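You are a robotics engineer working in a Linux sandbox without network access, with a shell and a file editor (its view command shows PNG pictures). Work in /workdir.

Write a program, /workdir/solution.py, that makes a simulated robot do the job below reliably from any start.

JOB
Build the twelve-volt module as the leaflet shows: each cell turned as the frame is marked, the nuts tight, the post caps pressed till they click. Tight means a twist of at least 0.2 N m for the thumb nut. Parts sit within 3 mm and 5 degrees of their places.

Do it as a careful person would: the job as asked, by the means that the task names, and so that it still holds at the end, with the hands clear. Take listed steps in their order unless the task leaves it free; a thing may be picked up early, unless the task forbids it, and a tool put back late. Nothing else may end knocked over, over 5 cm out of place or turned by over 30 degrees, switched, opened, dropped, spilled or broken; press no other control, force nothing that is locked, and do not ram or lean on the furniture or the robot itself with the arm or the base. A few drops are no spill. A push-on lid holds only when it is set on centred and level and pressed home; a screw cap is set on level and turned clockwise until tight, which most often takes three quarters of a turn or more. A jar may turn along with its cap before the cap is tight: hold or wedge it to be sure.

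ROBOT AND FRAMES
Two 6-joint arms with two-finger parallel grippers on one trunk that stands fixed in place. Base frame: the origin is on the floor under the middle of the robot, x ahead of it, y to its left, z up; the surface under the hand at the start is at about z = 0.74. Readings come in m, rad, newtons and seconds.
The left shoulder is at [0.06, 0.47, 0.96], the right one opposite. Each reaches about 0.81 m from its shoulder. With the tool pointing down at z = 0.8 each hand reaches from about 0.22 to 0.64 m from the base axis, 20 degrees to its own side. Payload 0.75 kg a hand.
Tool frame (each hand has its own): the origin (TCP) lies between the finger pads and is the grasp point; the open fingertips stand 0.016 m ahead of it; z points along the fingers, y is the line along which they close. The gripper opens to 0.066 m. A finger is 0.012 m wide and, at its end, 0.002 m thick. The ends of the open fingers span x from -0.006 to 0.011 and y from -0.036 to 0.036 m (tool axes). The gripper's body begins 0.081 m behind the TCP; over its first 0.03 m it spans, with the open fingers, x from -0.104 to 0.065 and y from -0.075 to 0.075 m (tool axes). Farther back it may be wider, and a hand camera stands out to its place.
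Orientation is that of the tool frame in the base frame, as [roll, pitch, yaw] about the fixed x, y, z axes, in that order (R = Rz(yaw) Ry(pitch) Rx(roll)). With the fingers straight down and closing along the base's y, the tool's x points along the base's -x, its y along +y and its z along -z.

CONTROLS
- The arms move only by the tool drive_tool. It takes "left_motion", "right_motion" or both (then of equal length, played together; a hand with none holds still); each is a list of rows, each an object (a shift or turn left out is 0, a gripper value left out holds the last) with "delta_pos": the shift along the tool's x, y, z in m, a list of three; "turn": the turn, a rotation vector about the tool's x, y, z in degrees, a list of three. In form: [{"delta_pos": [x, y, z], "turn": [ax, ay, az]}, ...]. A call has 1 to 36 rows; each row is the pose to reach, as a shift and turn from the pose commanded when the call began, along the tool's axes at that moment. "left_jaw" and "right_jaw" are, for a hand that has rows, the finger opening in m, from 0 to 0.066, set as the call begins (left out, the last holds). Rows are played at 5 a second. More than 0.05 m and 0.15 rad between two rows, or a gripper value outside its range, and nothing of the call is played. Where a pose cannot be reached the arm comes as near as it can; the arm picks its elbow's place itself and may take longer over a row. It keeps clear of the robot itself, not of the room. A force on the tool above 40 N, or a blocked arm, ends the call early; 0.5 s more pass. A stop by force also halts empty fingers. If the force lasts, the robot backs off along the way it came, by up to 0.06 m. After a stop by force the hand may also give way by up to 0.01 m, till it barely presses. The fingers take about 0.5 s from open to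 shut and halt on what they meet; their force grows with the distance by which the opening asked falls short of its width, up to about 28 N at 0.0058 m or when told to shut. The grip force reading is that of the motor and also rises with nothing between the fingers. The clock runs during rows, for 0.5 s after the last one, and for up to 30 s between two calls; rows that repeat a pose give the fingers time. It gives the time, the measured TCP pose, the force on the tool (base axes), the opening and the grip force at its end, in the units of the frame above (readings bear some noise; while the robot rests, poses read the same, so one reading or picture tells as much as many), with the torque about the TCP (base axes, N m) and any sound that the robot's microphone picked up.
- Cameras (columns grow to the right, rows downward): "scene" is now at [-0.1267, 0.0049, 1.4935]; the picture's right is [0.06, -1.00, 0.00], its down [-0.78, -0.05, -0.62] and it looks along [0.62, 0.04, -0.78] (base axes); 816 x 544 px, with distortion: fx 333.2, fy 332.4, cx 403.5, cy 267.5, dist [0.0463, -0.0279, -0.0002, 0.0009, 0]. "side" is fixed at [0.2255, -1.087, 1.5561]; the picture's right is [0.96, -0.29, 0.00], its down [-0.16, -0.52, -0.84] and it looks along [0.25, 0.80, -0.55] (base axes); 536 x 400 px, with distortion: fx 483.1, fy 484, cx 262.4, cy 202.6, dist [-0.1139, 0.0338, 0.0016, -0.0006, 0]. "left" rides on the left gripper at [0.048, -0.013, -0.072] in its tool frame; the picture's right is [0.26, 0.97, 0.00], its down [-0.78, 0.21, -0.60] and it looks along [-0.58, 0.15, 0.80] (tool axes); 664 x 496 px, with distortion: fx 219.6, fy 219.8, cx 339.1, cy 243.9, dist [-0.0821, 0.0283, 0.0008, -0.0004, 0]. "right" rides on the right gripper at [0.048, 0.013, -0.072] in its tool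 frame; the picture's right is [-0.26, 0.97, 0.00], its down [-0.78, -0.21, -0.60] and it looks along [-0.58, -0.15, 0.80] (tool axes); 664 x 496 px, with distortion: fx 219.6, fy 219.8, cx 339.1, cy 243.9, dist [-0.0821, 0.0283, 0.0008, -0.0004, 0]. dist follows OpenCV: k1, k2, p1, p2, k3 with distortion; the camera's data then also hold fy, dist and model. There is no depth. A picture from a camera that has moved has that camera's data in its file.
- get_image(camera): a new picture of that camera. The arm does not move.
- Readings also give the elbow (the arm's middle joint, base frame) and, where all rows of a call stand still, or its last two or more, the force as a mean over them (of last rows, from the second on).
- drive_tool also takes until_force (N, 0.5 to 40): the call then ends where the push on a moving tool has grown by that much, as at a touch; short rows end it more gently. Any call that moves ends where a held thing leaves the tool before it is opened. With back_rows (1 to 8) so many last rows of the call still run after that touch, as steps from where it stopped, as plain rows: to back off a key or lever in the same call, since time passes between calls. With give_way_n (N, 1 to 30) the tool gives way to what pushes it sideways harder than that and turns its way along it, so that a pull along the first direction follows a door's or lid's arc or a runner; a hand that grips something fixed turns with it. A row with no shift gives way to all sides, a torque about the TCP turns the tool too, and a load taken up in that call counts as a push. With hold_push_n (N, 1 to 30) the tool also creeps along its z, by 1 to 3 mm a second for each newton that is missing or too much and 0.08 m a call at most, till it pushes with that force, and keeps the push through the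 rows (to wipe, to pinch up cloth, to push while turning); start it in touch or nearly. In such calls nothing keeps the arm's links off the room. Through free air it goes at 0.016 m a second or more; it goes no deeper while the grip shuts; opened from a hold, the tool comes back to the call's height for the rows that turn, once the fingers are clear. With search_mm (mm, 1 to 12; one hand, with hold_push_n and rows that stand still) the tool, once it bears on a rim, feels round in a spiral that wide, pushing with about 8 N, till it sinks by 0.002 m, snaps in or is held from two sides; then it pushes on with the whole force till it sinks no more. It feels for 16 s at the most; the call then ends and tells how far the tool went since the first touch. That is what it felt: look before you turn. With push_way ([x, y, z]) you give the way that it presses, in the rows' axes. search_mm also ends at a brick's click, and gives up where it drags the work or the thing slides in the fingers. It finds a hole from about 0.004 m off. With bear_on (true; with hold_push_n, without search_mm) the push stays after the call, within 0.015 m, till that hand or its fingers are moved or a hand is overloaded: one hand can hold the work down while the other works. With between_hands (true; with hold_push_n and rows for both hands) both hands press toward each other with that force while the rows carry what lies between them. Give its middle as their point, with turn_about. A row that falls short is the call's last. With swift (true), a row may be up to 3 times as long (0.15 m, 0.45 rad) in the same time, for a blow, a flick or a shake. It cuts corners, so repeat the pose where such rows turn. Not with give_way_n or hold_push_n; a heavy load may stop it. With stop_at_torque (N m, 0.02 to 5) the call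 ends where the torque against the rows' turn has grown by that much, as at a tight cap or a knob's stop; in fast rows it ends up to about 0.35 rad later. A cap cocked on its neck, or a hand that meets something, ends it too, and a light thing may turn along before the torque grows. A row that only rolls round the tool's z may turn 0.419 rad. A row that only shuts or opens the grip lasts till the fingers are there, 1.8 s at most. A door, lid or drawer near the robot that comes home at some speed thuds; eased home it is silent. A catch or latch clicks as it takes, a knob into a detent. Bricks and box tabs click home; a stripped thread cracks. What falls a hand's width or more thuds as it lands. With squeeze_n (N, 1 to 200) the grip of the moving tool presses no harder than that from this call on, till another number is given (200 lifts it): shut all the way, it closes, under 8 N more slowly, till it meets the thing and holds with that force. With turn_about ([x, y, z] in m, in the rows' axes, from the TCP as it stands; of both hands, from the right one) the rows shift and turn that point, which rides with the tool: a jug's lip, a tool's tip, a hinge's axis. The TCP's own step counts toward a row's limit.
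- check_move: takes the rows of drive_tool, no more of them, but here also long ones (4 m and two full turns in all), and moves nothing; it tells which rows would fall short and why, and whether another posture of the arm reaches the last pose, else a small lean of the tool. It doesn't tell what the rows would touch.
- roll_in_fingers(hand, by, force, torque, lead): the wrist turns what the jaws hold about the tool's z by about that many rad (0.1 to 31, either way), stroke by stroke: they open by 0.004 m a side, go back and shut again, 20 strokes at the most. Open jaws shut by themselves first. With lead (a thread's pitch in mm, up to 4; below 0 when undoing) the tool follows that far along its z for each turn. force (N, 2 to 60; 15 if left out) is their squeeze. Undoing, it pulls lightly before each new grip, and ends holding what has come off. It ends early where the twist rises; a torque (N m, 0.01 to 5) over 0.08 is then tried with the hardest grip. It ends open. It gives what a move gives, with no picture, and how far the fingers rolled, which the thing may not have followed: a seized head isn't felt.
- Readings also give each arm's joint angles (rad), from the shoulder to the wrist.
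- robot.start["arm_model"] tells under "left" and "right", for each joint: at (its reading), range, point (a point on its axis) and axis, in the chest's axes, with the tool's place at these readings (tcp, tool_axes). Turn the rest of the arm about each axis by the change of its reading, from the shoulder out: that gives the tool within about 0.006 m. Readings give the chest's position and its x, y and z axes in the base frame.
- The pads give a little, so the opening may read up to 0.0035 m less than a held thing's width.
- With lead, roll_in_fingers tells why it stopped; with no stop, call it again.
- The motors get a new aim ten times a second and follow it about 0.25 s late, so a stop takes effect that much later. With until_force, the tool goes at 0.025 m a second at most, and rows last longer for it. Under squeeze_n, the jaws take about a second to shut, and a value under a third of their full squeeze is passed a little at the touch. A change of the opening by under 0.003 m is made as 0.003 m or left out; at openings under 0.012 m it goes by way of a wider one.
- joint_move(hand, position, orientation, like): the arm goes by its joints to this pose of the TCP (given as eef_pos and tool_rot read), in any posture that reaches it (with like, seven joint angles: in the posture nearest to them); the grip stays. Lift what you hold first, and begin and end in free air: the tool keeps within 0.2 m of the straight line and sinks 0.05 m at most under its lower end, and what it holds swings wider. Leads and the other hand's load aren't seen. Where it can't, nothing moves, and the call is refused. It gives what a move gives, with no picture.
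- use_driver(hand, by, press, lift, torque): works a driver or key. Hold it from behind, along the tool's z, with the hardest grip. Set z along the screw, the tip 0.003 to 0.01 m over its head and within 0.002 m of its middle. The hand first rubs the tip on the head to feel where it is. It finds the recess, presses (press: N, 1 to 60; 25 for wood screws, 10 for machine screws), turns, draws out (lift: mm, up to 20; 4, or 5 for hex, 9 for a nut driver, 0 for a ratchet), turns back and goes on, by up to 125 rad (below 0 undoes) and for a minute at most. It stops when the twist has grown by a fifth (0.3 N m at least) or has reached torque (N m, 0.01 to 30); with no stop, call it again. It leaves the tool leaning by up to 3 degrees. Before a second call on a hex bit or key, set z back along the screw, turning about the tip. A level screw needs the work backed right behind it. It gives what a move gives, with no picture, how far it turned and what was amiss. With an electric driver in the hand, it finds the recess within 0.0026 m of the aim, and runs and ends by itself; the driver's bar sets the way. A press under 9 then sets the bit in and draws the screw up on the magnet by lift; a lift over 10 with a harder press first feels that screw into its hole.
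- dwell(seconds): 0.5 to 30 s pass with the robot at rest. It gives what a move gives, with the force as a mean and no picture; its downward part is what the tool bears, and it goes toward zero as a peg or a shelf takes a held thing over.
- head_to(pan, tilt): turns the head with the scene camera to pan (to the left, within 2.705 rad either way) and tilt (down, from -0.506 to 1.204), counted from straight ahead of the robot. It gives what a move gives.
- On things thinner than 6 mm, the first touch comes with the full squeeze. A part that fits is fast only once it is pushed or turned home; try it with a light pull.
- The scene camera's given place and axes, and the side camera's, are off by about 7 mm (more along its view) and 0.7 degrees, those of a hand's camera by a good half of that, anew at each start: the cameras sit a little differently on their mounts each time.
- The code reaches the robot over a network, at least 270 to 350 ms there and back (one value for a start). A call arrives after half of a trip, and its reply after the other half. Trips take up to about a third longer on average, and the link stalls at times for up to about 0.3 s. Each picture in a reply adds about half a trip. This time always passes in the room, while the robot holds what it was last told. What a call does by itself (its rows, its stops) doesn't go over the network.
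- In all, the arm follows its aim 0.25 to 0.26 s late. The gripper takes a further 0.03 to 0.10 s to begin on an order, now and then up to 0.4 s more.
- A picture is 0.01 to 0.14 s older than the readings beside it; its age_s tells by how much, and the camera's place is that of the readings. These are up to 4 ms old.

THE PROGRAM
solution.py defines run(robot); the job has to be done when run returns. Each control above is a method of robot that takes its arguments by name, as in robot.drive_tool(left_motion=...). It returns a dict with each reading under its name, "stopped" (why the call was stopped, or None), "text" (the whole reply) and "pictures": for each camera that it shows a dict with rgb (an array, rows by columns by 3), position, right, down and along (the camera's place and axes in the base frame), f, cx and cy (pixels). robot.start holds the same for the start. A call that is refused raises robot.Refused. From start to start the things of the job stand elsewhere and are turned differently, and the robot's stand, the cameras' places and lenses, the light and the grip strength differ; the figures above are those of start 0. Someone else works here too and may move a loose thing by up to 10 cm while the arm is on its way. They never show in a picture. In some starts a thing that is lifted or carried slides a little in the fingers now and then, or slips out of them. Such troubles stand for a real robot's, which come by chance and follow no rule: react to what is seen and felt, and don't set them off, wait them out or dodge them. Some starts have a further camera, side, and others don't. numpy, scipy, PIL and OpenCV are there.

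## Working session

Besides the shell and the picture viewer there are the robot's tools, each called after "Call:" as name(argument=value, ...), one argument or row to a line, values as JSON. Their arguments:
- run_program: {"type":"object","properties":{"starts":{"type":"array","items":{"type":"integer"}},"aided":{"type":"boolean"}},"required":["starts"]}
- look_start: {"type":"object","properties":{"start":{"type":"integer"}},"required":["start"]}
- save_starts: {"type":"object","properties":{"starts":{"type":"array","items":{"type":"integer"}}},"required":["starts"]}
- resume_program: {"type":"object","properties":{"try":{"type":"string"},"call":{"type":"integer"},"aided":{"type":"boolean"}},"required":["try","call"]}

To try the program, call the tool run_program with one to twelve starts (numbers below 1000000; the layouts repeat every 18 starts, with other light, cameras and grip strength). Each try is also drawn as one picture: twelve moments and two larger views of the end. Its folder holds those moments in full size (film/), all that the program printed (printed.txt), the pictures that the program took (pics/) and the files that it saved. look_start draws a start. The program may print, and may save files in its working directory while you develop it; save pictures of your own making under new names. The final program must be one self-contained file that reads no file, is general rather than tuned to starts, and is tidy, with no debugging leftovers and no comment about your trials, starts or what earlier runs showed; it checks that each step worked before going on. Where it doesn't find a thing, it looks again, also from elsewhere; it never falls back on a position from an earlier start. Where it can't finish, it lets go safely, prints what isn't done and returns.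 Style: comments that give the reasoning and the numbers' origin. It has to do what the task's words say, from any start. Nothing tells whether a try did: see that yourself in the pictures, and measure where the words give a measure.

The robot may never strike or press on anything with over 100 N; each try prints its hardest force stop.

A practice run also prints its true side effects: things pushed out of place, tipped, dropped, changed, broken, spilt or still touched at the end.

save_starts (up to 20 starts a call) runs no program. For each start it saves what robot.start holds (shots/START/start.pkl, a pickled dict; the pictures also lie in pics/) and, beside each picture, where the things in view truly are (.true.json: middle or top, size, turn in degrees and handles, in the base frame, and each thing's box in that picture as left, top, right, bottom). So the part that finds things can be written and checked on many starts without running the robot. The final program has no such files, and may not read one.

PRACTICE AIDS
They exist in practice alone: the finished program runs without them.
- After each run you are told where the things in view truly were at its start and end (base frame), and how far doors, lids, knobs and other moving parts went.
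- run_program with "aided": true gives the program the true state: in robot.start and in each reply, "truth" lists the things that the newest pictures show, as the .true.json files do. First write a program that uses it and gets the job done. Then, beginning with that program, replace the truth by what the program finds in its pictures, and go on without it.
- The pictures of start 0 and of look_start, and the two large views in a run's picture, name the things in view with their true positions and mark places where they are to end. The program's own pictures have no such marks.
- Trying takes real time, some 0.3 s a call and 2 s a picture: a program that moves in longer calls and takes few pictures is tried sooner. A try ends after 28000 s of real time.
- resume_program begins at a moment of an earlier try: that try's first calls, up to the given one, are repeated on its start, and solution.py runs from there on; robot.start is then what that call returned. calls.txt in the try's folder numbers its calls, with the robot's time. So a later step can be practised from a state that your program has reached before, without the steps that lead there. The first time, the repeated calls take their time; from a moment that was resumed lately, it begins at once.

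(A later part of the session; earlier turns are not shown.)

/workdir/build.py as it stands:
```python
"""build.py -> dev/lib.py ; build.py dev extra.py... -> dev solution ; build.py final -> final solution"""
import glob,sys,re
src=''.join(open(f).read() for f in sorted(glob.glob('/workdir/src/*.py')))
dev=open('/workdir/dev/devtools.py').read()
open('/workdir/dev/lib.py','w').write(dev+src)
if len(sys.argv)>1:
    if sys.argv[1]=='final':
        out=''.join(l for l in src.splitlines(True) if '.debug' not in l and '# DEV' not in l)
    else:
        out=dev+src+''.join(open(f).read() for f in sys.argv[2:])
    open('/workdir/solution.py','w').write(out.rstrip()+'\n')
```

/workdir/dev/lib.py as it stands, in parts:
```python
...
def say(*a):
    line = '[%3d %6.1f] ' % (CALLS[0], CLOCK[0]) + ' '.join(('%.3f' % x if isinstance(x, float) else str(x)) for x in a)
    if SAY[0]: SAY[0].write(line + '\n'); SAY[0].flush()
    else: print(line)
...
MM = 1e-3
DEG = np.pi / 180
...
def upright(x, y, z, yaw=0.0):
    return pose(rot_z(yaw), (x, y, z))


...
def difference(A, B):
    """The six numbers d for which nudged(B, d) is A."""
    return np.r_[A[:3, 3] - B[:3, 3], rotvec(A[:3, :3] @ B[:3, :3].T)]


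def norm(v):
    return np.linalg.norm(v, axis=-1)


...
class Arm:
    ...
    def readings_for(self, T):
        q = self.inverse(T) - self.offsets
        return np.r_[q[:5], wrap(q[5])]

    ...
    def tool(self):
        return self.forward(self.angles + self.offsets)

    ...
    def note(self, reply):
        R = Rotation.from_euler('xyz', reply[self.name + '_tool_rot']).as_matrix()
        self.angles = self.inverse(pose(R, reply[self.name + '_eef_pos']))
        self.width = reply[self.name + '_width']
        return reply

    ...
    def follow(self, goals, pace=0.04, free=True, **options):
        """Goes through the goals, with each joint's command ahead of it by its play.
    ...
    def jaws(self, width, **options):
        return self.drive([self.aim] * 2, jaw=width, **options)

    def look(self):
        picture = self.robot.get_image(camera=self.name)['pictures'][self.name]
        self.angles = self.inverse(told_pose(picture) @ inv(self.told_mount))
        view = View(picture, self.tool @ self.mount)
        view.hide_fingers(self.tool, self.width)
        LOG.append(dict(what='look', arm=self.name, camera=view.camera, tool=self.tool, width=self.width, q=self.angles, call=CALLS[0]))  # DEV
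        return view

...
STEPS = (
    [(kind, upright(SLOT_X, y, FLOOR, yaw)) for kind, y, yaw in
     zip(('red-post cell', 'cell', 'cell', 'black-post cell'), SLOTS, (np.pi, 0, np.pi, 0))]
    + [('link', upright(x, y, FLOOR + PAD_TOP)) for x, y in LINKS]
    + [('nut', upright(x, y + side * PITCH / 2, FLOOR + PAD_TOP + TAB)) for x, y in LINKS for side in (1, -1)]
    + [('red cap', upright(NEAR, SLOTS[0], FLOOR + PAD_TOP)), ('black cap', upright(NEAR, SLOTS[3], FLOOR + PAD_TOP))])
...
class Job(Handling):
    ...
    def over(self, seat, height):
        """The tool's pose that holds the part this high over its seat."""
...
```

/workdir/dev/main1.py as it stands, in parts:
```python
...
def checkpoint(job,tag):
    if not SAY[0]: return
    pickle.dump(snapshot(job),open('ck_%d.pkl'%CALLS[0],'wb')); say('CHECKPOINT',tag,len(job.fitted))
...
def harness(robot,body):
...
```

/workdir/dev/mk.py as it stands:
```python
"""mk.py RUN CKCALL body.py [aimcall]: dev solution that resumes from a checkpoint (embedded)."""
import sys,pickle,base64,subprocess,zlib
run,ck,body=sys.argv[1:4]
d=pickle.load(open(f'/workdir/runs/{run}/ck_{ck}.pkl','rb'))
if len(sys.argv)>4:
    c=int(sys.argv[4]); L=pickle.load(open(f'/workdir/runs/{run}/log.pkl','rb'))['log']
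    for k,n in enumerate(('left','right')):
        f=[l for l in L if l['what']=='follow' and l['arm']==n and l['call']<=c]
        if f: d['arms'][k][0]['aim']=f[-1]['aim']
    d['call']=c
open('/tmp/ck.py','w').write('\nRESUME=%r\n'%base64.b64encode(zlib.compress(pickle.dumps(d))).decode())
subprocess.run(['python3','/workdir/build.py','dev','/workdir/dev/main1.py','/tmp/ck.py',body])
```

```bash
cd /workdir; cat src/g_handling.py; cat runs/016_start0/say.txt | cut -c1-400
```

```text
# ------------------------------------------------------------------ taking and carrying

# Points on the hand, for keeping it clear of things. The body's box is the task's; the camera
# is taken as a cube of 24 mm round its place on either hand.
FINGER_POINTS = np.concatenate([edge_points(corners, spacing * MM) for corners, spacing in zip(FINGER, (5, 12, 12))])
FINGER_POINTS = FINGER_POINTS[np.unique(np.round(FINGER_POINTS / (2 * MM)), axis=0, return_index=True)[1]]
BODY_POINTS = MM * np.concatenate([
    edge_points(np.array(list(itertools.product((-104, 65), (-75, 75), (-81, -150))), float), 15),
    list(itertools.product(np.linspace(-104, 65, 10), np.linspace(-75, 75, 9), [-81])),
    list(itertools.product((36, 48, 60), (-25, -8, 8, 25), (-60, -72)))])
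PAD = np.array([1.0, 0, 12]) * MM       # where the pads bear: the fingers toe in, so near the tips
WIDE = 0.066
LIFTING_REACH = 0.545       # from the shoulder; its motor stalls under a cell at about 0.6 m
NOTHING = np.zeros((0, 3))
HANDOVER = np.array([0.33, -0.02, TABLE])   # both hands reach this from above
STORE = np.array([0.32, 0.36, TABLE])       # left of where the frame will stand


def hand_points(width):
    finger = FINGER_POINTS + [0, width / 2, 0]
    return np.concatenate([finger, finger * [1, -1, 1], BODY_POINTS])


# For each kind: where the pads may bear (mm), the tool's yaws on it (degrees), the width there
# (mm), and a cost. A cell is taken 15 mm deep at most, as the finger has to fit the 12 mm gap
# to its neighbour in the frame. The frame is taken by its middle divider.
ROUND = range(0, 360, 15)
GRIPS = {
    'frame': [((7.45, 0, 30), (0,), 11.4, 0)]
    + [((-45.5, y, 36), (90, -90), 4, 60 + abs(y)) for y in (-64, -18, 18, 64)],
    'link': [((0, 0, 7), (90, -90), 19, 0), ((0, 0, 8), (0, 180), 16, 15)],
    'nut': [((0, 0, 13), ROUND, 24, 0)],
    **dict.fromkeys(('red cap', 'black cap'), [((0, 0, 15), ROUND, 22, 0)]),
    **dict.fromkeys(CELLS, [((x, 0, 71), (0, 180), 34, 2 * abs(x)) for x in (0, -12, 12, -24, 24)]),
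}


class Grasp:
    """The tool's pose on a thing, the thing's width there, and the opening to come in with."""

    def __init__(self, local, width, cost):
        self.local, self.width, self.cost = local, width, cost
        self.opening = width + 16 * MM

    def approach(self):
        """Points, on the thing's axes, that the open hand passes on its way in."""
        points = hand_points(self.opening)
        return np.concatenate([apply(backed(self.local, d), points) for d in (0, 0.02, 0.04, 0.06)])


@functools.lru_cache(maxsize=None)
def grasps_of(kind):
    """All ways to take this kind of thing: from above, or pitched about the closing line."""
    grasps = []
    for point, yaws, width, cost in GRIPS[kind]:
        for yaw, pitch in itertools.product(yaws, [0] + list(range(-60, 0, 10)) + list(range(10, 66, 5))):
            R = rot_z(yaw * DEG) @ rot_y(-pitch * DEG) @ DOWN
            T = pose(R, np.array(point) * MM - R @ PAD)
            # The tips stay 3 mm over the mat, or over a link's tabs.
            lowest = apply(T, FINGER[0])[:, 2].min() - (1.6 * MM if kind == 'link' and cost else 0)
            # Pitched backwards, the body's long side hangs low and the camera sees little.
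            grasp = Grasp(shifted(T, [0, 0, max(0, 3 * MM - lowest)]), width * MM,
                          cost + abs(pitch) + 40 * (pitch < 0))
            if (apply(grasp.local, BODY_POINTS)[:, 2].min() > 0.012
                    and SHAPES[kind].gap(grasp.approach, 3 * MM) == 3 * MM):
                grasps.append(grasp)
    return grasps


def from_above(grasp):
    """Whether a grasp is the plain upright one, with which a part can be fitted."""
    return grasp.cost == 0


def lifts(arm, kind, place, spare=0.0):
    """Whether the arm can lift this kind of thing there."""
    return kind not in CELLS or norm((place - arm.shoulder)[:2]) < LIFTING_REACH - spare


def backed(T, distance):
    """T drawn back half along the fingers and half upwards."""
    way = [0, 0, 1] - T[:3, 2]
    return shifted(T, distance * way / norm(way))


def raised(T, height):
    return shifted(T, [0, 0, height])


class Handling(Bench):
    """Moves that keep clear of what is known to stand on the bench."""

    def room(self, points, enough, *but):
        """The least distance from these points to anything on the bench, up to enough."""
        return min([enough] + [thing.gap(points, enough) for thing in self.things(*but)])

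    def travel(self, arm, goal, **options):
        """Up, across and down, at the least height at which hand and load pass over everything."""
        start, points = arm.tool, hand_points(max(arm.width, options.get('jaw', 0)))
        if arm.held:
            points = np.r_[points, apply(arm.held.local, arm.held.shape.cage)]
        for height in np.arange(min(start[2, 3], goal[2, 3]), 1.1, 0.015):
            ends = [raised(T, max(0, height - T[2, 3])) for T in (start, goal)]
            way = (apply(T, points) for T in ends[:1] + arm.line(*ends, 0.015))
            if all(p[:, 2].min() > TABLE + 0.02 and self.room(p, 0.02) == 0.02 for p in way):
                break
        corners = [end for end, T in zip(ends, (start, goal)) if end[2, 3] > T[2, 3] + 2 * MM]
        arm.move(*corners, goal, **options)

    def stand_aside(self, arm):
        """Out of the other arm's way."""
        side = np.sign(arm.shoulder[1])
        if side * arm.tool[1, 3] < 0.3:
            self.travel(arm, hand_pose((0.32, 0.34 * side, 0.94), -0.4 * side))

    def park(self):
        """Both arms out of the head's view of the bench."""
        for arm in self.arms:
            goal = hand_pose((0.25, 0.55 * np.sign(arm.shoulder[1]), 1.05))
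            if norm(goal[:3, 3] - arm.tool[:3, 3]) > 0.03:
                if arm.tool[2, 3] < 0.98:
                    arm.move(raised(arm.tool, 1.0 - arm.tool[2, 3]))
                arm.jump(goal)

    def in_way(self, points, margin, *but):
        return [thing for thing in self.things(*but) if thing.gap(points, margin) < margin]

    def grasp_options(self, arm, kind, T, spare=6 * MM):
        """(cost, grasp) for all grasps that the arm reaches on a thing at T, the best first."""
        rated = []
        for grasp in grasps_of(kind):
            tool = T @ grasp.local
            if arm.reaches(tool, spare):
                q = arm.readings_for(tool)
                rated.append((grasp.cost + 3 * abs(q[5]) + 5 * abs(q[3])
                              + 1e3 * max(0, norm(arm.wrist(tool)) - 0.58), grasp))
        return sorted(rated, key=lambda pair: pair[0])

    def plan_grasp(self, arm, thing, usable=lambda grasp: True, spare=6 * MM, T=None):
        """The best grasp with room for the open hand (were the thing at T), or None."""
        T = thing.level if T is None else T
        for _, grasp in self.grasp_options(arm, thing.kind, T, spare):
            if usable(grasp) and not self.in_way(apply(T, grasp.approach), 5 * MM, thing, self.tray):
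                return grasp
        return None

    def takeable(self, thing, T, spare=6 * MM):
        """The grasp with which the left hand could lift the thing upright at T, or None."""
        if lifts(self.left, thing.kind, T[:3, 3], spare):
            return self.plan_grasp(self.left, thing, from_above, spare, T)
        return None

    def grip(self, arm, thing, grasp, fine=False):
        """Looks, comes down on the thing and shuts the jaws on it."""
        find = self.find_frame if thing is self.frame else functools.partial(self.find, thing=thing)
        self.stand_aside(self.arms[arm is self.left])
        self.travel(arm, backed(thing.T @ grasp.local, 0.07), jaw=grasp.opening)
        for back, tolerance in ((0.035, 0.03), (0, 6 * MM)):
            change = find(arm, arm.look())
            if change > tolerance or not arm.reaches(thing.T @ grasp.local):
                raise Moved(f'the {thing.kind} stands elsewhere')
            arm.move(backed(thing.T @ grasp.local, back), pace=0.02,
                     within=None if back else (1.2 if fine else 2.5) * MM)
        say('   at grasp', thing.kind, difference(arm.tool, thing.T @ grasp.local) * [1e3, 1e3, 1e3, 57, 57, 57])  # DEV
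        reply = arm.jaws(0)
        say('   shut', arm.width, reply[arm.name + '_gripper_force'])  # DEV
        if not -4.5 * MM < arm.width - grasp.width < 2.5 * MM:
            self.let_go(arm, grasp.opening)
            raise Setback(f'the jaws missed the {thing.kind}')

    def take(self, arm, thing, grasp, fine=False):
        self.grip(arm, thing, grasp, fine)
        # The jaws centre it and line it up; along the pads it sits where it stood.
        thing.local = inv(grasp.local)
        thing.local[[0, 2], 3] = apply(inv(arm.tool), thing.place)[[0, 2]]
        self.loose.remove(thing)
        arm.held = thing

    def let_go(self, arm, opening, back=0.04):
        arm.held = None
        arm.jaws(opening)
        arm.move(backed(arm.tool, back), pace=0.02)

    def places_for(self, thing, wish, margin):
        """Places on the mat where the left hand could lift the thing, the nearest to wish first."""
        places = np.array(list(itertools.product(np.arange(0.28, 0.6, 0.02), np.arange(-0.1, 0.72, 0.02), [TABLE])))
        half = (thing.shape.high - thing.shape.low)[:2].min() / 2
        places = places[(norm(places - self.left.shoulder) < 0.62) & (depth_in(self.area, places) > half + margin)]
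        return [place for place in places[np.argsort(norm(places - wish))]
                if lifts(self.left, thing.kind, place, 0.018)]

    def free_spot(self, arm, thing, grasp, keep_clear):
        """A pose on the mat where the arm can set the thing and the left hand take it upright."""
        wish = HANDOVER if arm is self.right else thing.place if thing.kind in CELLS else STORE
        for place in self.places_for(thing, wish, 0.018):
            # The left hand keeps the spot free where the right one hands things over.
            if (arm is self.left and norm(place - HANDOVER) < 0.14) or self.in_way(place[None], 0.04, thing):
                continue
            poses = [upright(*place, yaw) for yaw in np.arange(0, 2 * np.pi, np.pi / 12)]
            poses = [T for T in poses if arm.reaches(T @ grasp.local, 0.012) and lifts(arm, thing.kind, place)]
            for T in sorted(poses, key=lambda T: np.abs(arm.readings_for(T @ grasp.local)[[3, 5]]).sum()):
                cage = apply(T, thing.shape.cage)
                if (depth_in(self.area, cage).min() > 0.018 and not self.in_way(cage, 0.03, thing)
                        and (arm is self.right or Thing(thing.kind, T).gap(keep_clear, 0.03) == 0.03)
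                        and not self.in_way(apply(T, grasp.approach), 0.012, thing)
                        and self.takeable(thing, T, 0.018)):
                    return T
        return None

    def set_down(self, arm, spot, grasp):
        self.travel(arm, raised(spot @ inv(arm.held.local), 0.022))
        self.find_held(arm, arm.look())
        # 2 mm beyond the mat, which the soft joints turn into a newton or so.
        arm.follow([raised(spot @ inv(arm.held.local), -2 * MM)], pace=0.012, free=False)
        say('   set down', arm.held.kind, difference(arm.tool @ arm.held.local, spot) * [1e3, 1e3, 1e3, 57, 57, 57])  # DEV
        self.leave(arm, grasp)

    def leave(self, arm, grasp):
        """Lets go of a thing that stands on the mat."""
        thing, T = arm.held, arm.tool @ arm.held.local
        thing.T, thing.floor = upright(*T[:2, 3], TABLE, yaw_of(T)), 'mat'
        self.loose.append(thing)
        arm.held = None
        if thing.kind in CELLS:
            # Without the cell's weight the same command would hold the hand a centimetre higher.
            arm.relax()
        self.let_go(arm, grasp.opening)

    def carry(self, arm, thing, grasp, spot):
        say('carry', thing.kind, arm.name, grasp.cost, thing.place * 1e3, '->', spot[:3, 3] * 1e3)  # DEV
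        self.take(arm, thing, grasp)
        self.set_down(arm, spot, grasp)

    def draw(self, arm, thing, grasp, way):
        """Draws a cell along the mat, with about half of its weight on the hand."""
        say('draw', thing.kind, arm.name, grasp.cost, thing.place * 1e3, '->', way[-1][:3, 3] * 1e3)  # DEV
        self.take(arm, thing, grasp)
        sink = (way[0] @ grasp.local)[2, 3] - arm.tool[2, 3] + 5 * MM
        arm.follow([raised(T @ grasp.local, -sink) for T in way[1:]], free=False)
        say('   drawn', difference(arm.tool @ thing.local, way[-1]) * [1e3, 1e3, 1e3, 57, 57, 57])  # DEV
        self.leave(arm, grasp)

    # A move is (cost, points that it sweeps, a function that plans the rest and returns the
    # action or None). Costs count like the grasps': degrees of pitch, and millimetres of way.

    def carrying_moves(self, thing, keep_clear):
        def plan(arm, grasp):
            spot = self.free_spot(arm, thing, grasp, keep_clear)
            return None if spot is None else functools.partial(self.carry, arm, thing, grasp, spot)

        options = [(cost + 100 * (arm is self.right), arm, grasp) for arm in self.arms
                   for cost, grasp in self.grasp_options(arm, thing.kind, thing.level)
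                   if lifts(arm, thing.kind, thing.place, 6 * MM)]
        for cost, arm, grasp in sorted(options, key=lambda option: option[0]):
            yield cost, apply(thing.level, grasp.approach), functools.partial(plan, arm, grasp)

    def drawing_moves(self, thing, keep_clear):
        arm, start, cage = self.left, thing.level, thing.shape.cage
        options = self.grasp_options(arm, thing.kind, start)[:16]
        # The cage is widened by 7 mm, as the cell strays from the line that far.
        cage = cage + 7 * MM * np.sign(cage) * [1, 1, 0]
        for place in self.places_for(thing, thing.place, 0.05)[:80]:
            for turn in np.array([0, 20, -20, 40, -40]) * DEG:
                shares = np.linspace(0, 1, int(norm(place - thing.place) / 0.02 + abs(turn) / 0.2) + 2)
                way = [upright(*start[:3, 3] + s * (place - start[:3, 3]), yaw_of(start) + s * turn) for s in shares]
                swept = np.concatenate([apply(T, cage) for T in way[1:]])
                if self.in_way(swept, 5 * MM, *self.loose):
                    continue
                regrasp = [grasp for _, grasp in self.grasp_options(arm, thing.kind, way[-1], 0.018) if from_above(grasp)]
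                fitting = [grasp for _, grasp in options if all(arm.reaches(T @ grasp.local, 6 * MM) for T in way)]
                for grasp in fitting[:3] if regrasp else ():
                    hand = [apply(T, grasp.approach) for T in way[:1] + way[-1:]] + [apply(way[-1], regrasp[0].approach)]
                    hand += [apply(T @ grasp.local, hand_points(grasp.opening)) for T in way[1:-1]]
                    cost = 1e3 * norm(place - thing.place) + abs(turn) / DEG + grasp.cost
                    cost += 100 * (Thing(thing.kind, way[-1]).gap(keep_clear, 0.012) < 0.012)
                    yield (cost, np.concatenate([swept] + hand),
                           lambda grasp=grasp, way=way: functools.partial(self.draw, arm, thing, grasp, way))

    def next_move(self, thing, keep_clear=NOTHING, waiting=()):
        """The next action towards having the thing takeable and clear of these points, or None.

        If other loose things are in the way, it is a move of one of them.
        """
        heavy = not any(lifts(arm, thing.kind, thing.place, 6 * MM) for arm in self.arms)
        rated = []
        for cost, swept, plan in (self.drawing_moves if heavy else self.carrying_moves)(thing, keep_clear):
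            blocking = self.in_way(swept, 5 * MM, thing, self.tray)
            if all(other in self.loose and other not in waiting for other in blocking):
                rated.append((cost + sum(300 if other.kind in CELLS else 150 for other in blocking), swept, plan, blocking))
                # The moves come with the cheap ones first, so a free one is seldom bettered.
                if sum(not move[3] for move in rated) == 12:
                    break
        tried = []
        for _, swept, plan, blocking in sorted(rated, key=lambda move: move[0]):
            if not blocking:
                action = plan()
            elif blocking[0] not in tried and len(waiting) < 3:
                tried.append(blocking[0])
                action = self.next_move(blocking[0], np.r_[keep_clear, swept], waiting + (thing,))
            else:
                continue
            if action:
                return action
        return None

    def bring_near(self, thing, keep_clear=NOTHING):
        action = self.next_move(thing, keep_clear)
        if not action:
            raise Setback(f'neither hand gets at the {thing.kind}')
        action()


[278    0.0] carry nut right 0 [ 523.81 -170.63  744.01] -> [320. -20. 740.]
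[281  569.9]    direct nut 0.985 67 [-1.26  2.    0.73  0.1  -0.25  0.  ]
[283  572.1]    direct nut 0.855 69 [-0.16  0.12  0.4   0.06  0.34 -0.01]
[284  574.1]    at grasp nut [ 0.92  1.29 -0.5  -0.07 -0.19  0.08]
[285  575.5]    shut 0.024 28.200
[287  579.4]    held nut 0.913 46 [-0.27  0.13  1.17  0.12  0.92 -0.  ]
[288  581.5]    set down nut [-0.62  1.    0.31  0.19  0.07 -0.07]
[290  585.6] take nut [319.38 -19.   740.  ]
[293  595.2]    direct nut 0.940 67 [-0.92 -1.29  2.07 -0.12  0.08 -0.01]
[295  597.2]    direct nut 0.926 68 [-0.52  0.5   0.22  0.35  0.2   0.02]
[298  602.1]    at grasp nut [-0.49  0.06  0.62  0.11  0.16 -0.  ]
[299  603.5]    shut 0.023 27.900
[301  609.3]    direct frame 0.685 448 [ 0.1   0.42  1.14 -0.71 -0.26  0.23]
[301  609.3]    spot 0.030 0.361 0.694 447 [ 0.08  0.43  1.12 -0.7  -0.26  0.22]
[301  609.3]    spot 0.140 0.388 0.101 517 [ 17.47  12.38  -1.78  -0.51  -0.19 112.15]
[301  609.3]    spot 0.140 0.361 0.046 527 [-128.92   22.98   -1.33   -0.03    0.66 -177.05]
[301  609.3]    spot 0.140 0.327 0.076 474 [ -5.81 132.52  -0.96  -0.24  -0.11  39.58]
[301  609.3]    spot 0.140 0.301 0.091 362 [  -0.24 -135.01   -1.1    -0.45   -0.39  130.43]
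[301  609.3]    held nut 0.875 40 [-0.67 -0.04  2.15  0.01  1.13  0.  ]
[301  609.3]    line up [ 1.39 -1.58 20.66  1.75  0.22 -0.37]
[303  613.2]    direct frame 0.675 431 [ 0.44  0.1  -0.46  0.05 -0.2  -0.02]
[303  613.2]    spot 0.030 0.336 0.250 420 [-5.88  5.56  0.67 -1.41  0.63 -4.55]
[303  613.2]    spot 0.140 0.385 0.089 519 [-15.29  45.87  -1.13   0.11   0.36  34.42]
[303  613.2]    spot 0.140 0.325 0.053 339 [-125.45    1.32   -1.06    0.48   -0.07 -155.47]
[303  613.2]    spot 0.140 0.323 0.065 353 [ 94.33 -16.33   0.17   0.09   0.73  49.03]
[303  613.2]    spot 0.140 0.282 0.063 412 [   1.49  -97.26   -0.62    0.32   -0.22 -149.33]
[303  613.2]    held nut 0.902 41 [ 0.21 -0.06 -0.29  0.02  0.18 -0.  ]
[303  613.2]    line up [ 1.37 -0.15 -0.3   0.08  0.15  0.17]
[305  616.0]    direct frame 0.667 435 [-0.21 -0.11  0.06  0.02 -0.02  0.06]
[305  616.0]    spot 0.030 0.326 0.349 441 [-0.25  3.14  2.2  -1.61  0.1  -0.17]
[305  616.0]    spot 0.140 0.399 0.103 552 [ 13.61  24.08  -4.86  -0.78   0.58 112.01]
[305  616.0]    spot 0.140 0.340 0.050 416 [-109.79   62.41   -0.47    0.7     0.08 -135.8 ]
[305  616.0]    spot 0.140 0.315 0.044 364 [-10.51 137.02  -2.92   0.05   0.41  56.11]
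[305  616.0]    spot 0.140 0.293 0.101 368 [  -5.29  -82.14   -3.25    0.56   -0.11 -148.57]
[305  616.0]    held nut 0.878 41 [-0.31  0.1   0.34 -0.08 -0.41  0.  ]
[305  616.0]    line up [ 1.   -0.58 -1.33 -0.45  0.2  -0.2 ]
[307  619.0]    direct frame 0.661 443 [ 0.08  0.2  -0.09 -0.03 -0.02 -0.  ]
[307  619.0]    spot 0.030 0.335 0.431 457 [-0.03  0.77  0.45 -1.15  0.08  0.07]
[307  619.0]    spot 0.140 0.390 0.060 521 [-41.09  83.17   0.18  -0.59   0.51  76.31]
[307  619.0]    spot 0.140 0.378 0.137 525 [53.74 12.76 -5.17 -2.13  1.96 89.57]
[307  619.0]    spot 0.140 0.332 0.131 351 [-123.09   -2.13   -1.1     1.09   -0.18 -147.61]
[307  619.0]    spot 0.140 0.295 0.175 234 [ -4.51 -84.93  -0.54  -0.75  -0.21 155.89]
[307  619.0]    held nut 0.950 40 [ 0.09 -0.03  0.07  0.08  0.28 -0.  ]
[307  619.0]    line up [-2.01  1.45 -0.4   0.63  0.23 -0.26]
[309  621.7]    direct frame 0.683 445 [ 0.09 -0.14  0.08  0.02 -0.01 -0.01]
[309  621.7]    spot 0.030 0.324 0.222 410 [-2.62  2.88 -1.22 -0.48  0.36 -8.99]
[309  621.7]    spot 0.140 0.398 0.100 511 [-13.75  46.69   0.52  -0.22   0.62  34.26]
[309  621.7]    spot 0.140 0.327 0.120 299 [ 72.76 -28.57   0.36   0.04   0.82  53.67]
[309  621.7]    spot 0.140 0.324 0.072 346 [-127.5     2.26   -1.08    0.83   -0.33 -158.23]
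[309  621.7]    spot 0.140 0.292 0.094 341 [ -12.89 -136.06   -1.62   -1.15    0.89  121.98]
[309  621.7]    held nut 0.952 42 [-0.2   0.07  0.13 -0.11 -0.31  0.  ]
[309  621.7]    line up [ 0.14 -0.62  0.57 -0.43 -0.24 -0.29]
[309  621.7] CHECKPOINT lined 7
[311  625.0] down tool [ 0.17 -0.    6.54] q [-558.09  435.14 1605.47   21.12 1071.16 1191.54] w 0.0233 [2.0, -1.7, 2.9] [0.13, 0.41, 0.0] truth (array([-0.58, -0.17,  7.2 ]), -97.0, 0)
[311  625.0] CHECKPOINT down 7
[312  631.7] TEXT roll_in_fingers fingers rolled: 0.995 | strokes: 1
[313  631.7] roll 1.0 tool [-0.48 -0.09  4.42] q [-555.66  435.82 1612.42   13.56 1061.33 2197.81] w 0.0376 [3.6, -2.0, 1.9] [0.17, 0.22, -0.01] truth (array([-0.58, -0.17,  6.2 ]), -154.0, 0)
[314  696.4] TEXT roll_in_fingers fingers rolled: 2.112 | strokes: 3
[315  696.4] roll 3.0 tool [ 8.14 13.69 -3.98] q [-530.35  464.39 1595.24   37.15 1071.14 2834.81] w 0.0635 [-4.0, 15.2, 8.2] [-0.28, 0.09, -0.16] truth (array([-0.58, -3.17,  6.2 ]), 61.0, 2)
[316  761.1] STOPPED roll_in_fingers the grip shut on nothing
[316  761.1] TEXT roll_in_fingers fingers rolled: 0.297 | strokes: 1 | stopped: the grip shut on nothing
[317  761.1] roll 6.3 tool [  0.96  -7.19 -10.47] q [-551.91  483.6  1587.85  -22.6  1054.85  499.24] w 0.0292 [-5.7, -1.6, 2.7] [-0.26, 0.05, -0.25] truth (array([ 0.42, -0.17,  6.2 ]), 62.0, 0)
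```

```bash
cd /workdir; cat > dev/exp5.py <<'EOF'
def nut_truth(job,seat):
    p=(job.frame.T@seat)[:3,3]; c=[t for t in job.robot.truth if 'nut' in t['name']]
    t=min(c,key=lambda t:norm(np.array(t['centre'])-p)) if c else None
    return t and ((np.array(t['centre'])-p-[0,0,.009])*1e3,t['yaw'],t['tilt'])
def roll(A,to,step,wait=0,jaw=None,**o):
    by=to-A.aim[5]; n=int(abs(by)/step)+1
    rows=[{'turn':[0,0,0]}]*wait+[{'turn':[0,0,by*k/n/DEG]} for k in range(1,n+1)]
    if jaw is not None: o['left_jaw']=jaw
    r=A.note(A.robot.drive_tool(left_motion=rows,**o))
    A.aim=np.r_[A.aim[:5],to]
    if r['stopped']: A.aim=A.angles
    return r
def body(job):
    A=job.left; kind,seat=STEPS[7]
    local=A.held.local
    def show(tag,r,look=True):
        if look: A.look()
        say(tag,'tool',difference(A.tool@local,job.frame.T@seat)[:3]*1e3,'q5 %.3f lag %.3f'%(A.angles[5],A.aim[5]-A.angles[5]),'w %.4f'%A.width,r['left_gripper_force'],r['left_force'],r['left_moment'],'truth',nut_truth(job,seat) if look else '')
    say('local',local[:3,3]*1e3)
    r=roll(A,2.8,.41); show('first',r)
    for k in range(10):
        r=roll(A,-2.8,.41,2,.031); show('back',r,k<2)
        r=roll(A,2.8,.41,2,.0215); show('turn',r)
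        if r['stopped'] or abs(r['left_moment'][2])>.1: break
    checkpoint(job,'seated')
def run(robot): harness(robot,body)
EOF
python3 dev/mk.py 016_start0 311 dev/exp5.py; cat runs/016_start0/calls.txt | sed -n 305,318p | cut -c1-200
```

```text
305 616.4 s get_image
306 619.0 s drive_tool
307 619.3 s get_image
308 621.7 s drive_tool
309 622.0 s get_image
310 625.0 s drive_tool
311 625.4 s get_image
312 631.7 s roll_in_fingers
313 632.0 s get_image
314 696.4 s roll_in_fingers
315 696.7 s get_image
316 761.1 s roll_in_fingers
317 761.5 s get_image
```

Call:
resume_program(
  try="016_start0",
  call=311,
  aided=true,
)

```text
start 0: the program ran to its end; ended at 693 s after 25 calls; force stops 0; side effects: none; picture: runs/017_start0/film.png
truly, at the start (base frame, m): module frame middle [0.538, 0.013, 0.762], turned -97.0 degrees; red-post cell middle [0.657, 0.208, 0.793], turned -78.0 degrees; two-stud cell middle [0.573, 0.277, 0.79], turned 82.0 degrees; two-stud cell middle [0.585, 0.367, 0.79], turned -96.0 degrees; black-post cell middle [0.719, 0.408, 0.793], turned -74.0 degrees; sleeved copper link middle [0.649, -0.275, 0.747], turned -112.0 degrees; sleeved copper link middle [0.625, -0.39, 0.747], turned -76.0 degrees; sleeved copper link middle [0.438, -0.364, 0.747], turned -71.0 degrees; thumb nut middle [0.522, -0.168, 0.753], turned -89.0 degrees; thumb nut middle [0.522, -0.218, 0.753], turned -89.0 degrees; thumb nut middle [0.523, -0.268, 0.753], turned -89.0 degrees; thumb nut middle [0.574, -0.168, 0.753], turned -89.0 degrees; thumb nut middle [0.574, -0.218, 0.753], turned -89.0 degrees; thumb nut middle [0.575, -0.268, 0.753], turned -89.0 degrees; red post cap middle [0.403, 0.116, 0.753], turned -88.0 degrees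; black post cap middle [0.39, 0.047, 0.753], turned -106.0 degrees
truly, at the end (base frame, m): module frame middle [0.398, 0.17, 0.762], turned -98.0 degrees; red-post cell middle [0.414, 0.237, 0.802], turned -98.0 degrees; two-stud cell middle [0.408, 0.192, 0.799], turned 82.0 degrees; two-stud cell middle [0.402, 0.146, 0.799], turned -98.0 degrees; black-post cell middle [0.396, 0.1, 0.802], turned 82.0 degrees; sleeved copper link middle [0.374, 0.173, 0.842], turned -97.0 degrees; sleeved copper link middle [0.431, 0.118, 0.842], turned 82.0 degrees; sleeved copper link middle [0.443, 0.209, 0.842], turned 81.0 degrees; thumb nut middle [0.446, 0.233, 0.846], turned -100.0 degrees; thumb nut middle [0.522, -0.218, 0.753], turned -89.0 degrees; thumb nut middle [0.523, -0.268, 0.753], turned -89.0 degrees; thumb nut middle [0.574, -0.168, 0.753], turned -89.0 degrees; thumb nut middle [0.574, -0.218, 0.753], turned -89.0 degrees; thumb nut middle [0.575, -0.268, 0.753], turned -89.0 degrees; red post cap middle [0.322, 0.36, 0.753], turned -60.0 degrees; black post cap middle [0.361, 0.4, 0.753], turned -76.0 degrees
ended well at 692.8 336
```

```bash
cd /workdir; cut -c1-300 runs/017_start0/say.txt; ls runs/017_start0 runs/017_start0/pics | head -40
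```

```text
[311    0.0] local [-0.16  0.04 28.01]
[313  627.5] first tool [ 0.05 -0.36  6.22] q5 2.800 lag -0.000 w 0.0233 28.100 [-0.7, 0.0, 2.5] [0.09, 0.21, 0.04] truth (array([-0.58, -0.17,  6.2 ]), 171.0, 0)
[315  632.3] back tool [-1.02  0.05  3.23] q5 -2.786 lag -0.014 w 0.0313 0.000 [-4.1, 1.6, 1.8] [-0.06, -0.11, -0.01] truth (array([-0.58, -0.17,  6.2 ]), 171.0, 0)
[317  637.0] turn tool [-1.02  0.07  2.61] q5 2.799 lag 0.001 w 0.0238 10.300 [-1.3, 0.5, 0.3] [-0.01, 0.09, 0.06] truth (array([-0.58,  0.83,  5.2 ]), -152.0, 0)
[319  641.8] back tool [-1.45 -0.19  2.06] q5 -2.790 lag -0.010 w 0.0307 0.000 [0.9, -0.5, 1.0] [0.03, -0.09, -0.05] truth (array([-0.58,  0.83,  5.2 ]), -152.0, 0)
[321  646.8] turn tool [-1.56  0.28  1.83] q5 2.797 lag 0.003 w 0.0238 10.000 [-1.2, 1.3, -0.5] [-0.09, -0.2, 0.02] truth (array([-1.58,  0.83,  5.2 ]), -114.0, 0)
[322  651.8] back tool [-1.86  0.28  1.06] q5 -2.789 lag -0.011 w 0.0308 0.000 [-3.1, 2.4, -0.2] [-0.1, -0.25, -0.07] truth 
[324  656.3] turn tool [-1.74  0.01  1.02] q5 2.799 lag 0.001 w 0.0239 10.400 [2.0, -2.2, 0.0] [0.18, 0.25, 0.09] truth (array([-0.58,  0.83,  4.2 ]), -79.0, 1)
[325  661.1] back tool [-2.82 -0.02  0.49] q5 -2.785 lag -0.015 w 0.0310 0.200 [0.5, 0.4, 0.4] [0.04, 0.0, 0.04] truth 
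[327  665.7] turn tool [-1.75  0.22  0.22] q5 2.799 lag 0.001 w 0.0238 12.500 [0.7, 0.8, 0.3] [-0.02, 0.08, 0.08] truth (array([-0.58,  0.83,  3.2 ]), -44.0, 1)
[328  670.5] back tool [-2.64  0.68  0.18] q5 -2.780 lag -0.020 w 0.0307 0.100 [-0.7, 0.0, 1.0] [0.09, 0.01, -0.03] truth 
[330  674.9] turn tool [-1.8   0.68 -0.11] q5 2.798 lag 0.002 w 0.0238 12.800 [1.7, -2.0, 0.0] [0.13, 0.12, 0.06] truth (array([-0.58,  0.83,  2.2 ]), -9.0, 1)
[331  679.7] back tool [-2.76  0.61 -0.23] q5 -2.786 lag -0.014 w 0.0307 0.000 [-1.3, 1.6, -0.9] [-0.04, -0.05, -0.03] truth 
[333  683.9] turn tool [-2.32  0.88 -0.84] q5 2.804 lag -0.004 w 0.0238 10.200 [1.9, -1.4, -0.8] [0.15, 0.12, 0.04] truth (array([0.42, 0.83, 1.2 ]), 27.0, 1)
[334  688.5] back tool [-3.18  0.22  1.08] q5 -2.784 lag -0.016 w 0.0308 0.100 [-3.2, 2.2, -0.4] [-0.02, 0.0, -0.05] truth 
[335  692.8] STOPPED drive_tool stopped in row 14 (left hand): the held thing left the tool; the commanded pose is now the measured one
[335  692.8] TEXT drive_tool stopped in row 14 (left hand): the held thing left the tool; the commanded pose is now the measured one
[336  692.8] turn tool [ 3.33 10.13  1.52] q5 1.566 lag -0.002 w 0.0198 0.300 [-1.7, 2.4, -1.6] [-0.16, -0.15, 0.01] truth (array([-0.58, -0.17,  0.2 ]), -100.0, 0)
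[336  692.8] CHECKPOINT seated 7
runs/017_start0:
calls.txt
ck_336.pkl
film
film.png
log.pkl
pics
printed.txt
say.txt
solution.py

runs/017_start0/pics:
356_left.json
356_left.png
359_left.json
359_left.png
361_left.json
361_left.png
363_left.json
363_left.png
365_left.json
365_left.png
367_left.json
367_left.png
370_left.json
370_left.png
374_left.json
374_left.png
377_left.json
377_left.png
380_left.json
380_left.png
383_left.json
383_left.png
```

```bash
cd /workdir; cat dev/mont.py; python3 - <<'EOF'
import cv2,glob,numpy as np
fs=sorted(glob.glob('runs/017_start0/pics/*_left.png'))
ims=[cv2.resize(cv2.imread(f)[130:370,220:460],None,fx=2,fy=2,interpolation=cv2.INTER_CUBIC) for f in [fs[0],fs[1],fs[2],fs[-3],fs[-2],fs[-1]]]
cv2.imwrite('/tmp/v.png',np.vstack([np.hstack(ims[:3]),np.hstack(ims[3:])]))
EOF
```

```text
import sys,cv2,numpy as np
out=sys.argv[1]; cols=int(sys.argv[2]); sc=float(sys.argv[3]); fs=sys.argv[4:]
ims=[]
for f in fs:
    im=cv2.imread(f)
    if 'left' in f or 'right' in f: im=im[::-1,::-1].copy()
    im=cv2.resize(im,None,fx=sc,fy=sc,interpolation=cv2.INTER_AREA if sc<1 else cv2.INTER_CUBIC)
    cv2.putText(im,f.split('/')[-1][:-4],(5,20),0,0.6,(0,0,255),2); ims.append(im)
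h=max(i.shape[0] for i in ims); w=max(i.shape[1] for i in ims)
ims=[cv2.copyMakeBorder(i,0,h-i.shape[0],0,w-i.shape[1],0) for i in ims]
while len(ims)%cols: ims.append(np.zeros_like(ims[0]))
cv2.imwrite(out,np.vstack([np.hstack(ims[i:i+cols]) for i in range(0,len(ims),cols)]))
```

View /tmp/v.png

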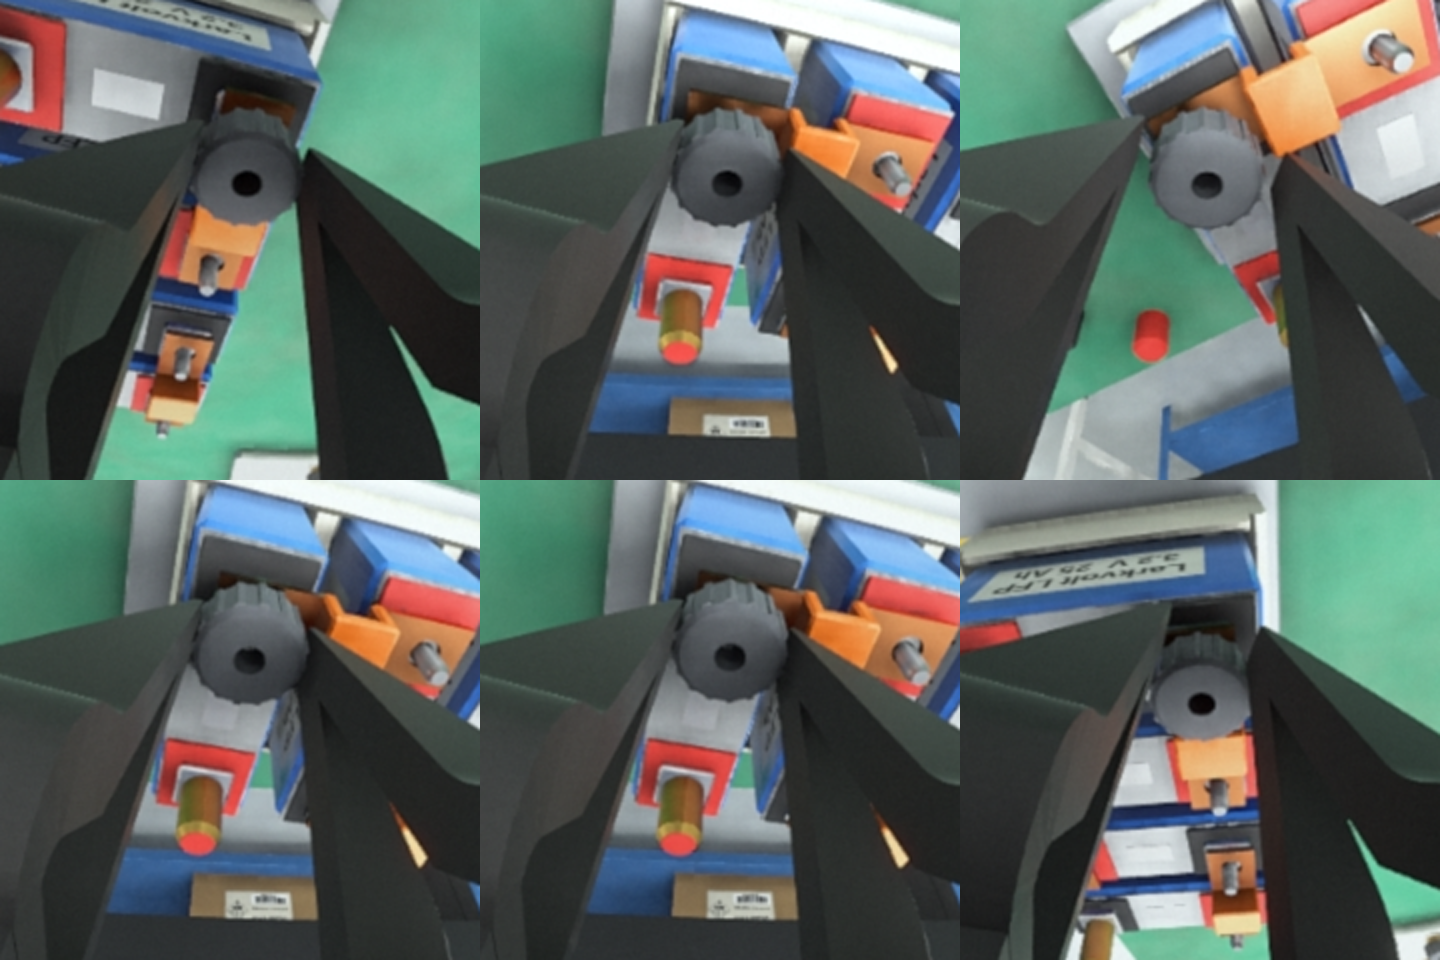

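View /workdir/runs/017_start0/film.png

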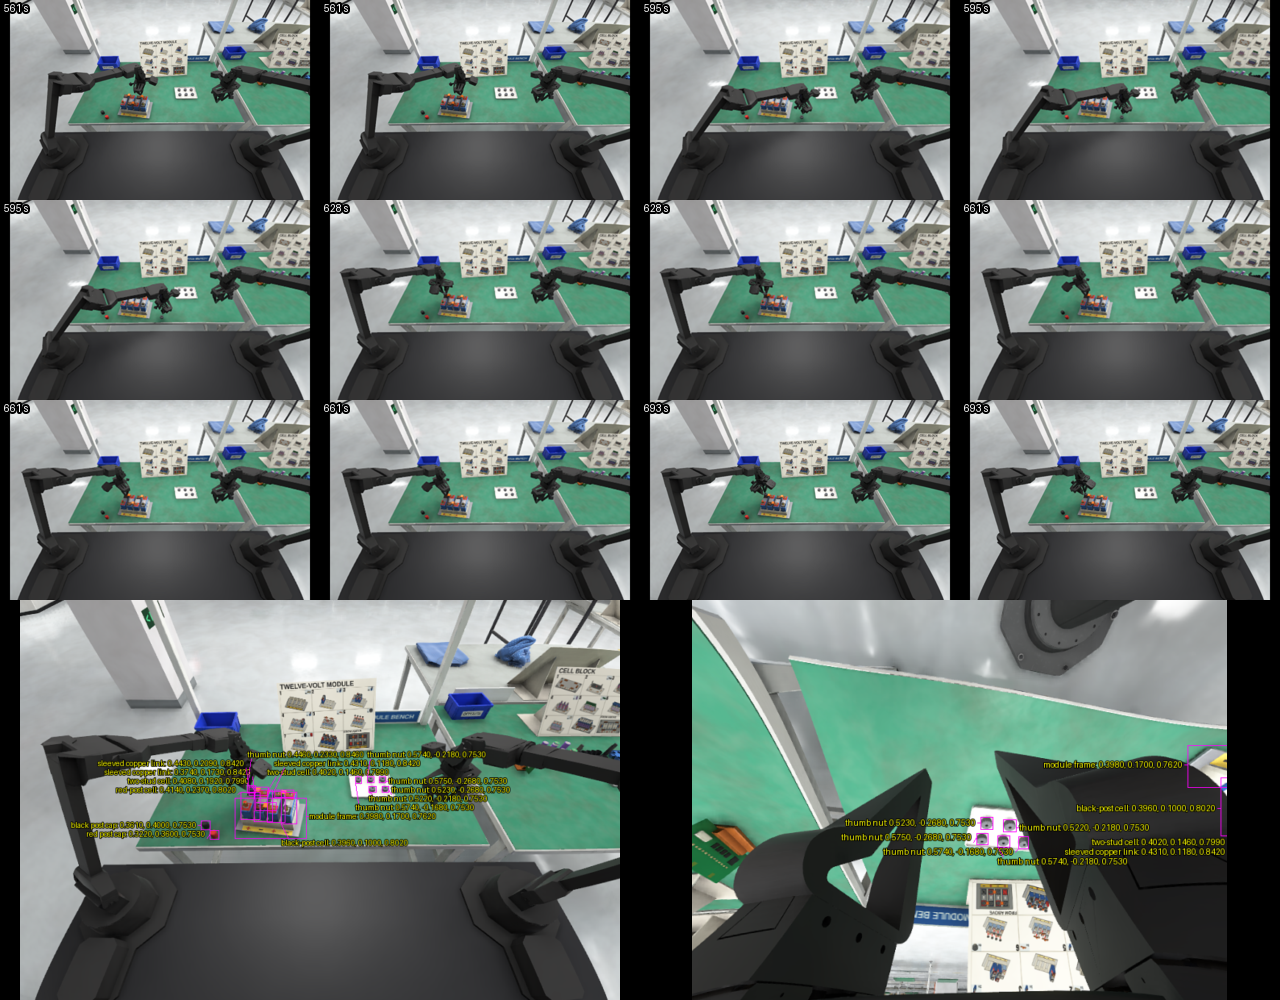

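```bash
cd /workdir; cat > dev/exp6.py <<'EOF'
def nut_truth(job,seat):
    p=(job.frame.T@seat)[:3,3]; c=[t for t in job.robot.truth if 'nut' in t['name']]
    t=min(c,key=lambda t:norm(np.array(t['centre'])-p)) if c else None
    return t and ((np.array(t['centre'])-p-[0,0,.009])*1e3,t['yaw'],t['tilt'])
def roll(A,to,step,wait=0,jaw=None,**o):
    by=to-A.aim[5]; n=int(abs(by)/step)+1
    rows=[{'turn':[0,0,0]}]*wait+[{'turn':[0,0,by*k/n/DEG]} for k in range(1,n+1)]
    if jaw is not None: o['left_jaw']=jaw
    r=A.note(A.robot.drive_tool(left_motion=rows,**o))
    A.aim=np.r_[A.aim[:5],to]
    if r['stopped']: A.aim=A.angles
    return r
def body(job):
    A=job.left; kind,seat=STEPS[7]; A.aim[5]=-2.8
    local=A.held.local
    def show(tag,r,look=True):
        if look: A.look()
        say(tag,'tool',difference(A.tool@local,job.frame.T@seat)[:3]*1e3,'q5 %.3f lag %.3f'%(A.angles[5],A.aim[5]-A.angles[5]),'w %.4f'%A.width,r['left_gripper_force'],r['left_force'],r['left_moment'],'truth',nut_truth(job,seat) if look else '')
    r=roll(A,-1.2,.41,2,.0215); show('turn',r)
    r=roll(A,-2.5,.41,2,.031); show('back',r,False)
    T=job.over(seat,-4*MM); T=T@upright(0,0,0,A.angles[5]-A.readings_for(T)[5])
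    r=A.follow([T],pace=.005); show('low',r)
    r=A.jaws(0); show('shut',r)
    for k in range(16):
        r=roll(A,A.aim[5]+.08,.04); show('step',r,k%2)
        if r['stopped']: break
    checkpoint(job,'seated')
def run(robot): harness(robot,body)
EOF
python3 dev/mk.py 016_start0 311 dev/exp6.py; tail -5 runs/017_start0/calls.txt
```

```text
332 683.9 s drive_tool
333 684.3 s get_image
334 688.5 s drive_tool
335 692.8 s drive_tool
336 693.1 s get_image
```

Call:
resume_program(
  try="017_start0",
  call=334,
  aided=true,
)

```text
start 0: the program ran to its end; ended at 725 s after 31 calls; force stops 0; side effects: wj nut is still touched; wj link is still touched; picture: runs/018_start0/film.png
truly, at the start (base frame, m): module frame middle [0.538, 0.013, 0.762], turned -97.0 degrees; red-post cell middle [0.657, 0.208, 0.793], turned -78.0 degrees; two-stud cell middle [0.573, 0.277, 0.79], turned 82.0 degrees; two-stud cell middle [0.585, 0.367, 0.79], turned -96.0 degrees; black-post cell middle [0.719, 0.408, 0.793], turned -74.0 degrees; sleeved copper link middle [0.649, -0.275, 0.747], turned -112.0 degrees; sleeved copper link middle [0.625, -0.39, 0.747], turned -76.0 degrees; sleeved copper link middle [0.438, -0.364, 0.747], turned -71.0 degrees; thumb nut middle [0.522, -0.168, 0.753], turned -89.0 degrees; thumb nut middle [0.522, -0.218, 0.753], turned -89.0 degrees; thumb nut middle [0.523, -0.268, 0.753], turned -89.0 degrees; thumb nut middle [0.574, -0.168, 0.753], turned -89.0 degrees; thumb nut middle [0.574, -0.218, 0.753], turned -89.0 degrees; thumb nut middle [0.575, -0.268, 0.753], turned -89.0 degrees; red post cap middle [0.403, 0.116, 0.753], turned -88.0 degrees; black post cap middle [0.39, 0.047, 0.753], turned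 -106.0 degrees
truly, at the end (base frame, m): module frame middle [0.398, 0.17, 0.762], turned -98.0 degrees; red-post cell middle [0.415, 0.238, 0.802], turned -98.0 degrees; two-stud cell middle [0.408, 0.192, 0.799], turned 82.0 degrees; two-stud cell middle [0.402, 0.146, 0.799], turned -98.0 degrees; black-post cell middle [0.396, 0.1, 0.802], turned 82.0 degrees; sleeved copper link middle [0.374, 0.173, 0.842], turned -96.0 degrees; sleeved copper link middle [0.431, 0.118, 0.842], turned 82.0 degrees; sleeved copper link middle [0.442, 0.209, 0.842], turned 80.0 degrees; thumb nut middle [0.446, 0.233, 0.846], turned -103.0 degrees; thumb nut middle [0.522, -0.218, 0.753], turned -89.0 degrees; thumb nut middle [0.523, -0.268, 0.753], turned -89.0 degrees; thumb nut middle [0.574, -0.168, 0.753], turned -89.0 degrees; thumb nut middle [0.574, -0.218, 0.753], turned -89.0 degrees; thumb nut middle [0.575, -0.268, 0.753], turned -89.0 degrees; red post cap middle [0.322, 0.36, 0.753], turned -60.0 degrees; black post cap middle [0.361, 0.4, 0.753], turned -76.0 degrees
ended well at 724.7 342
```

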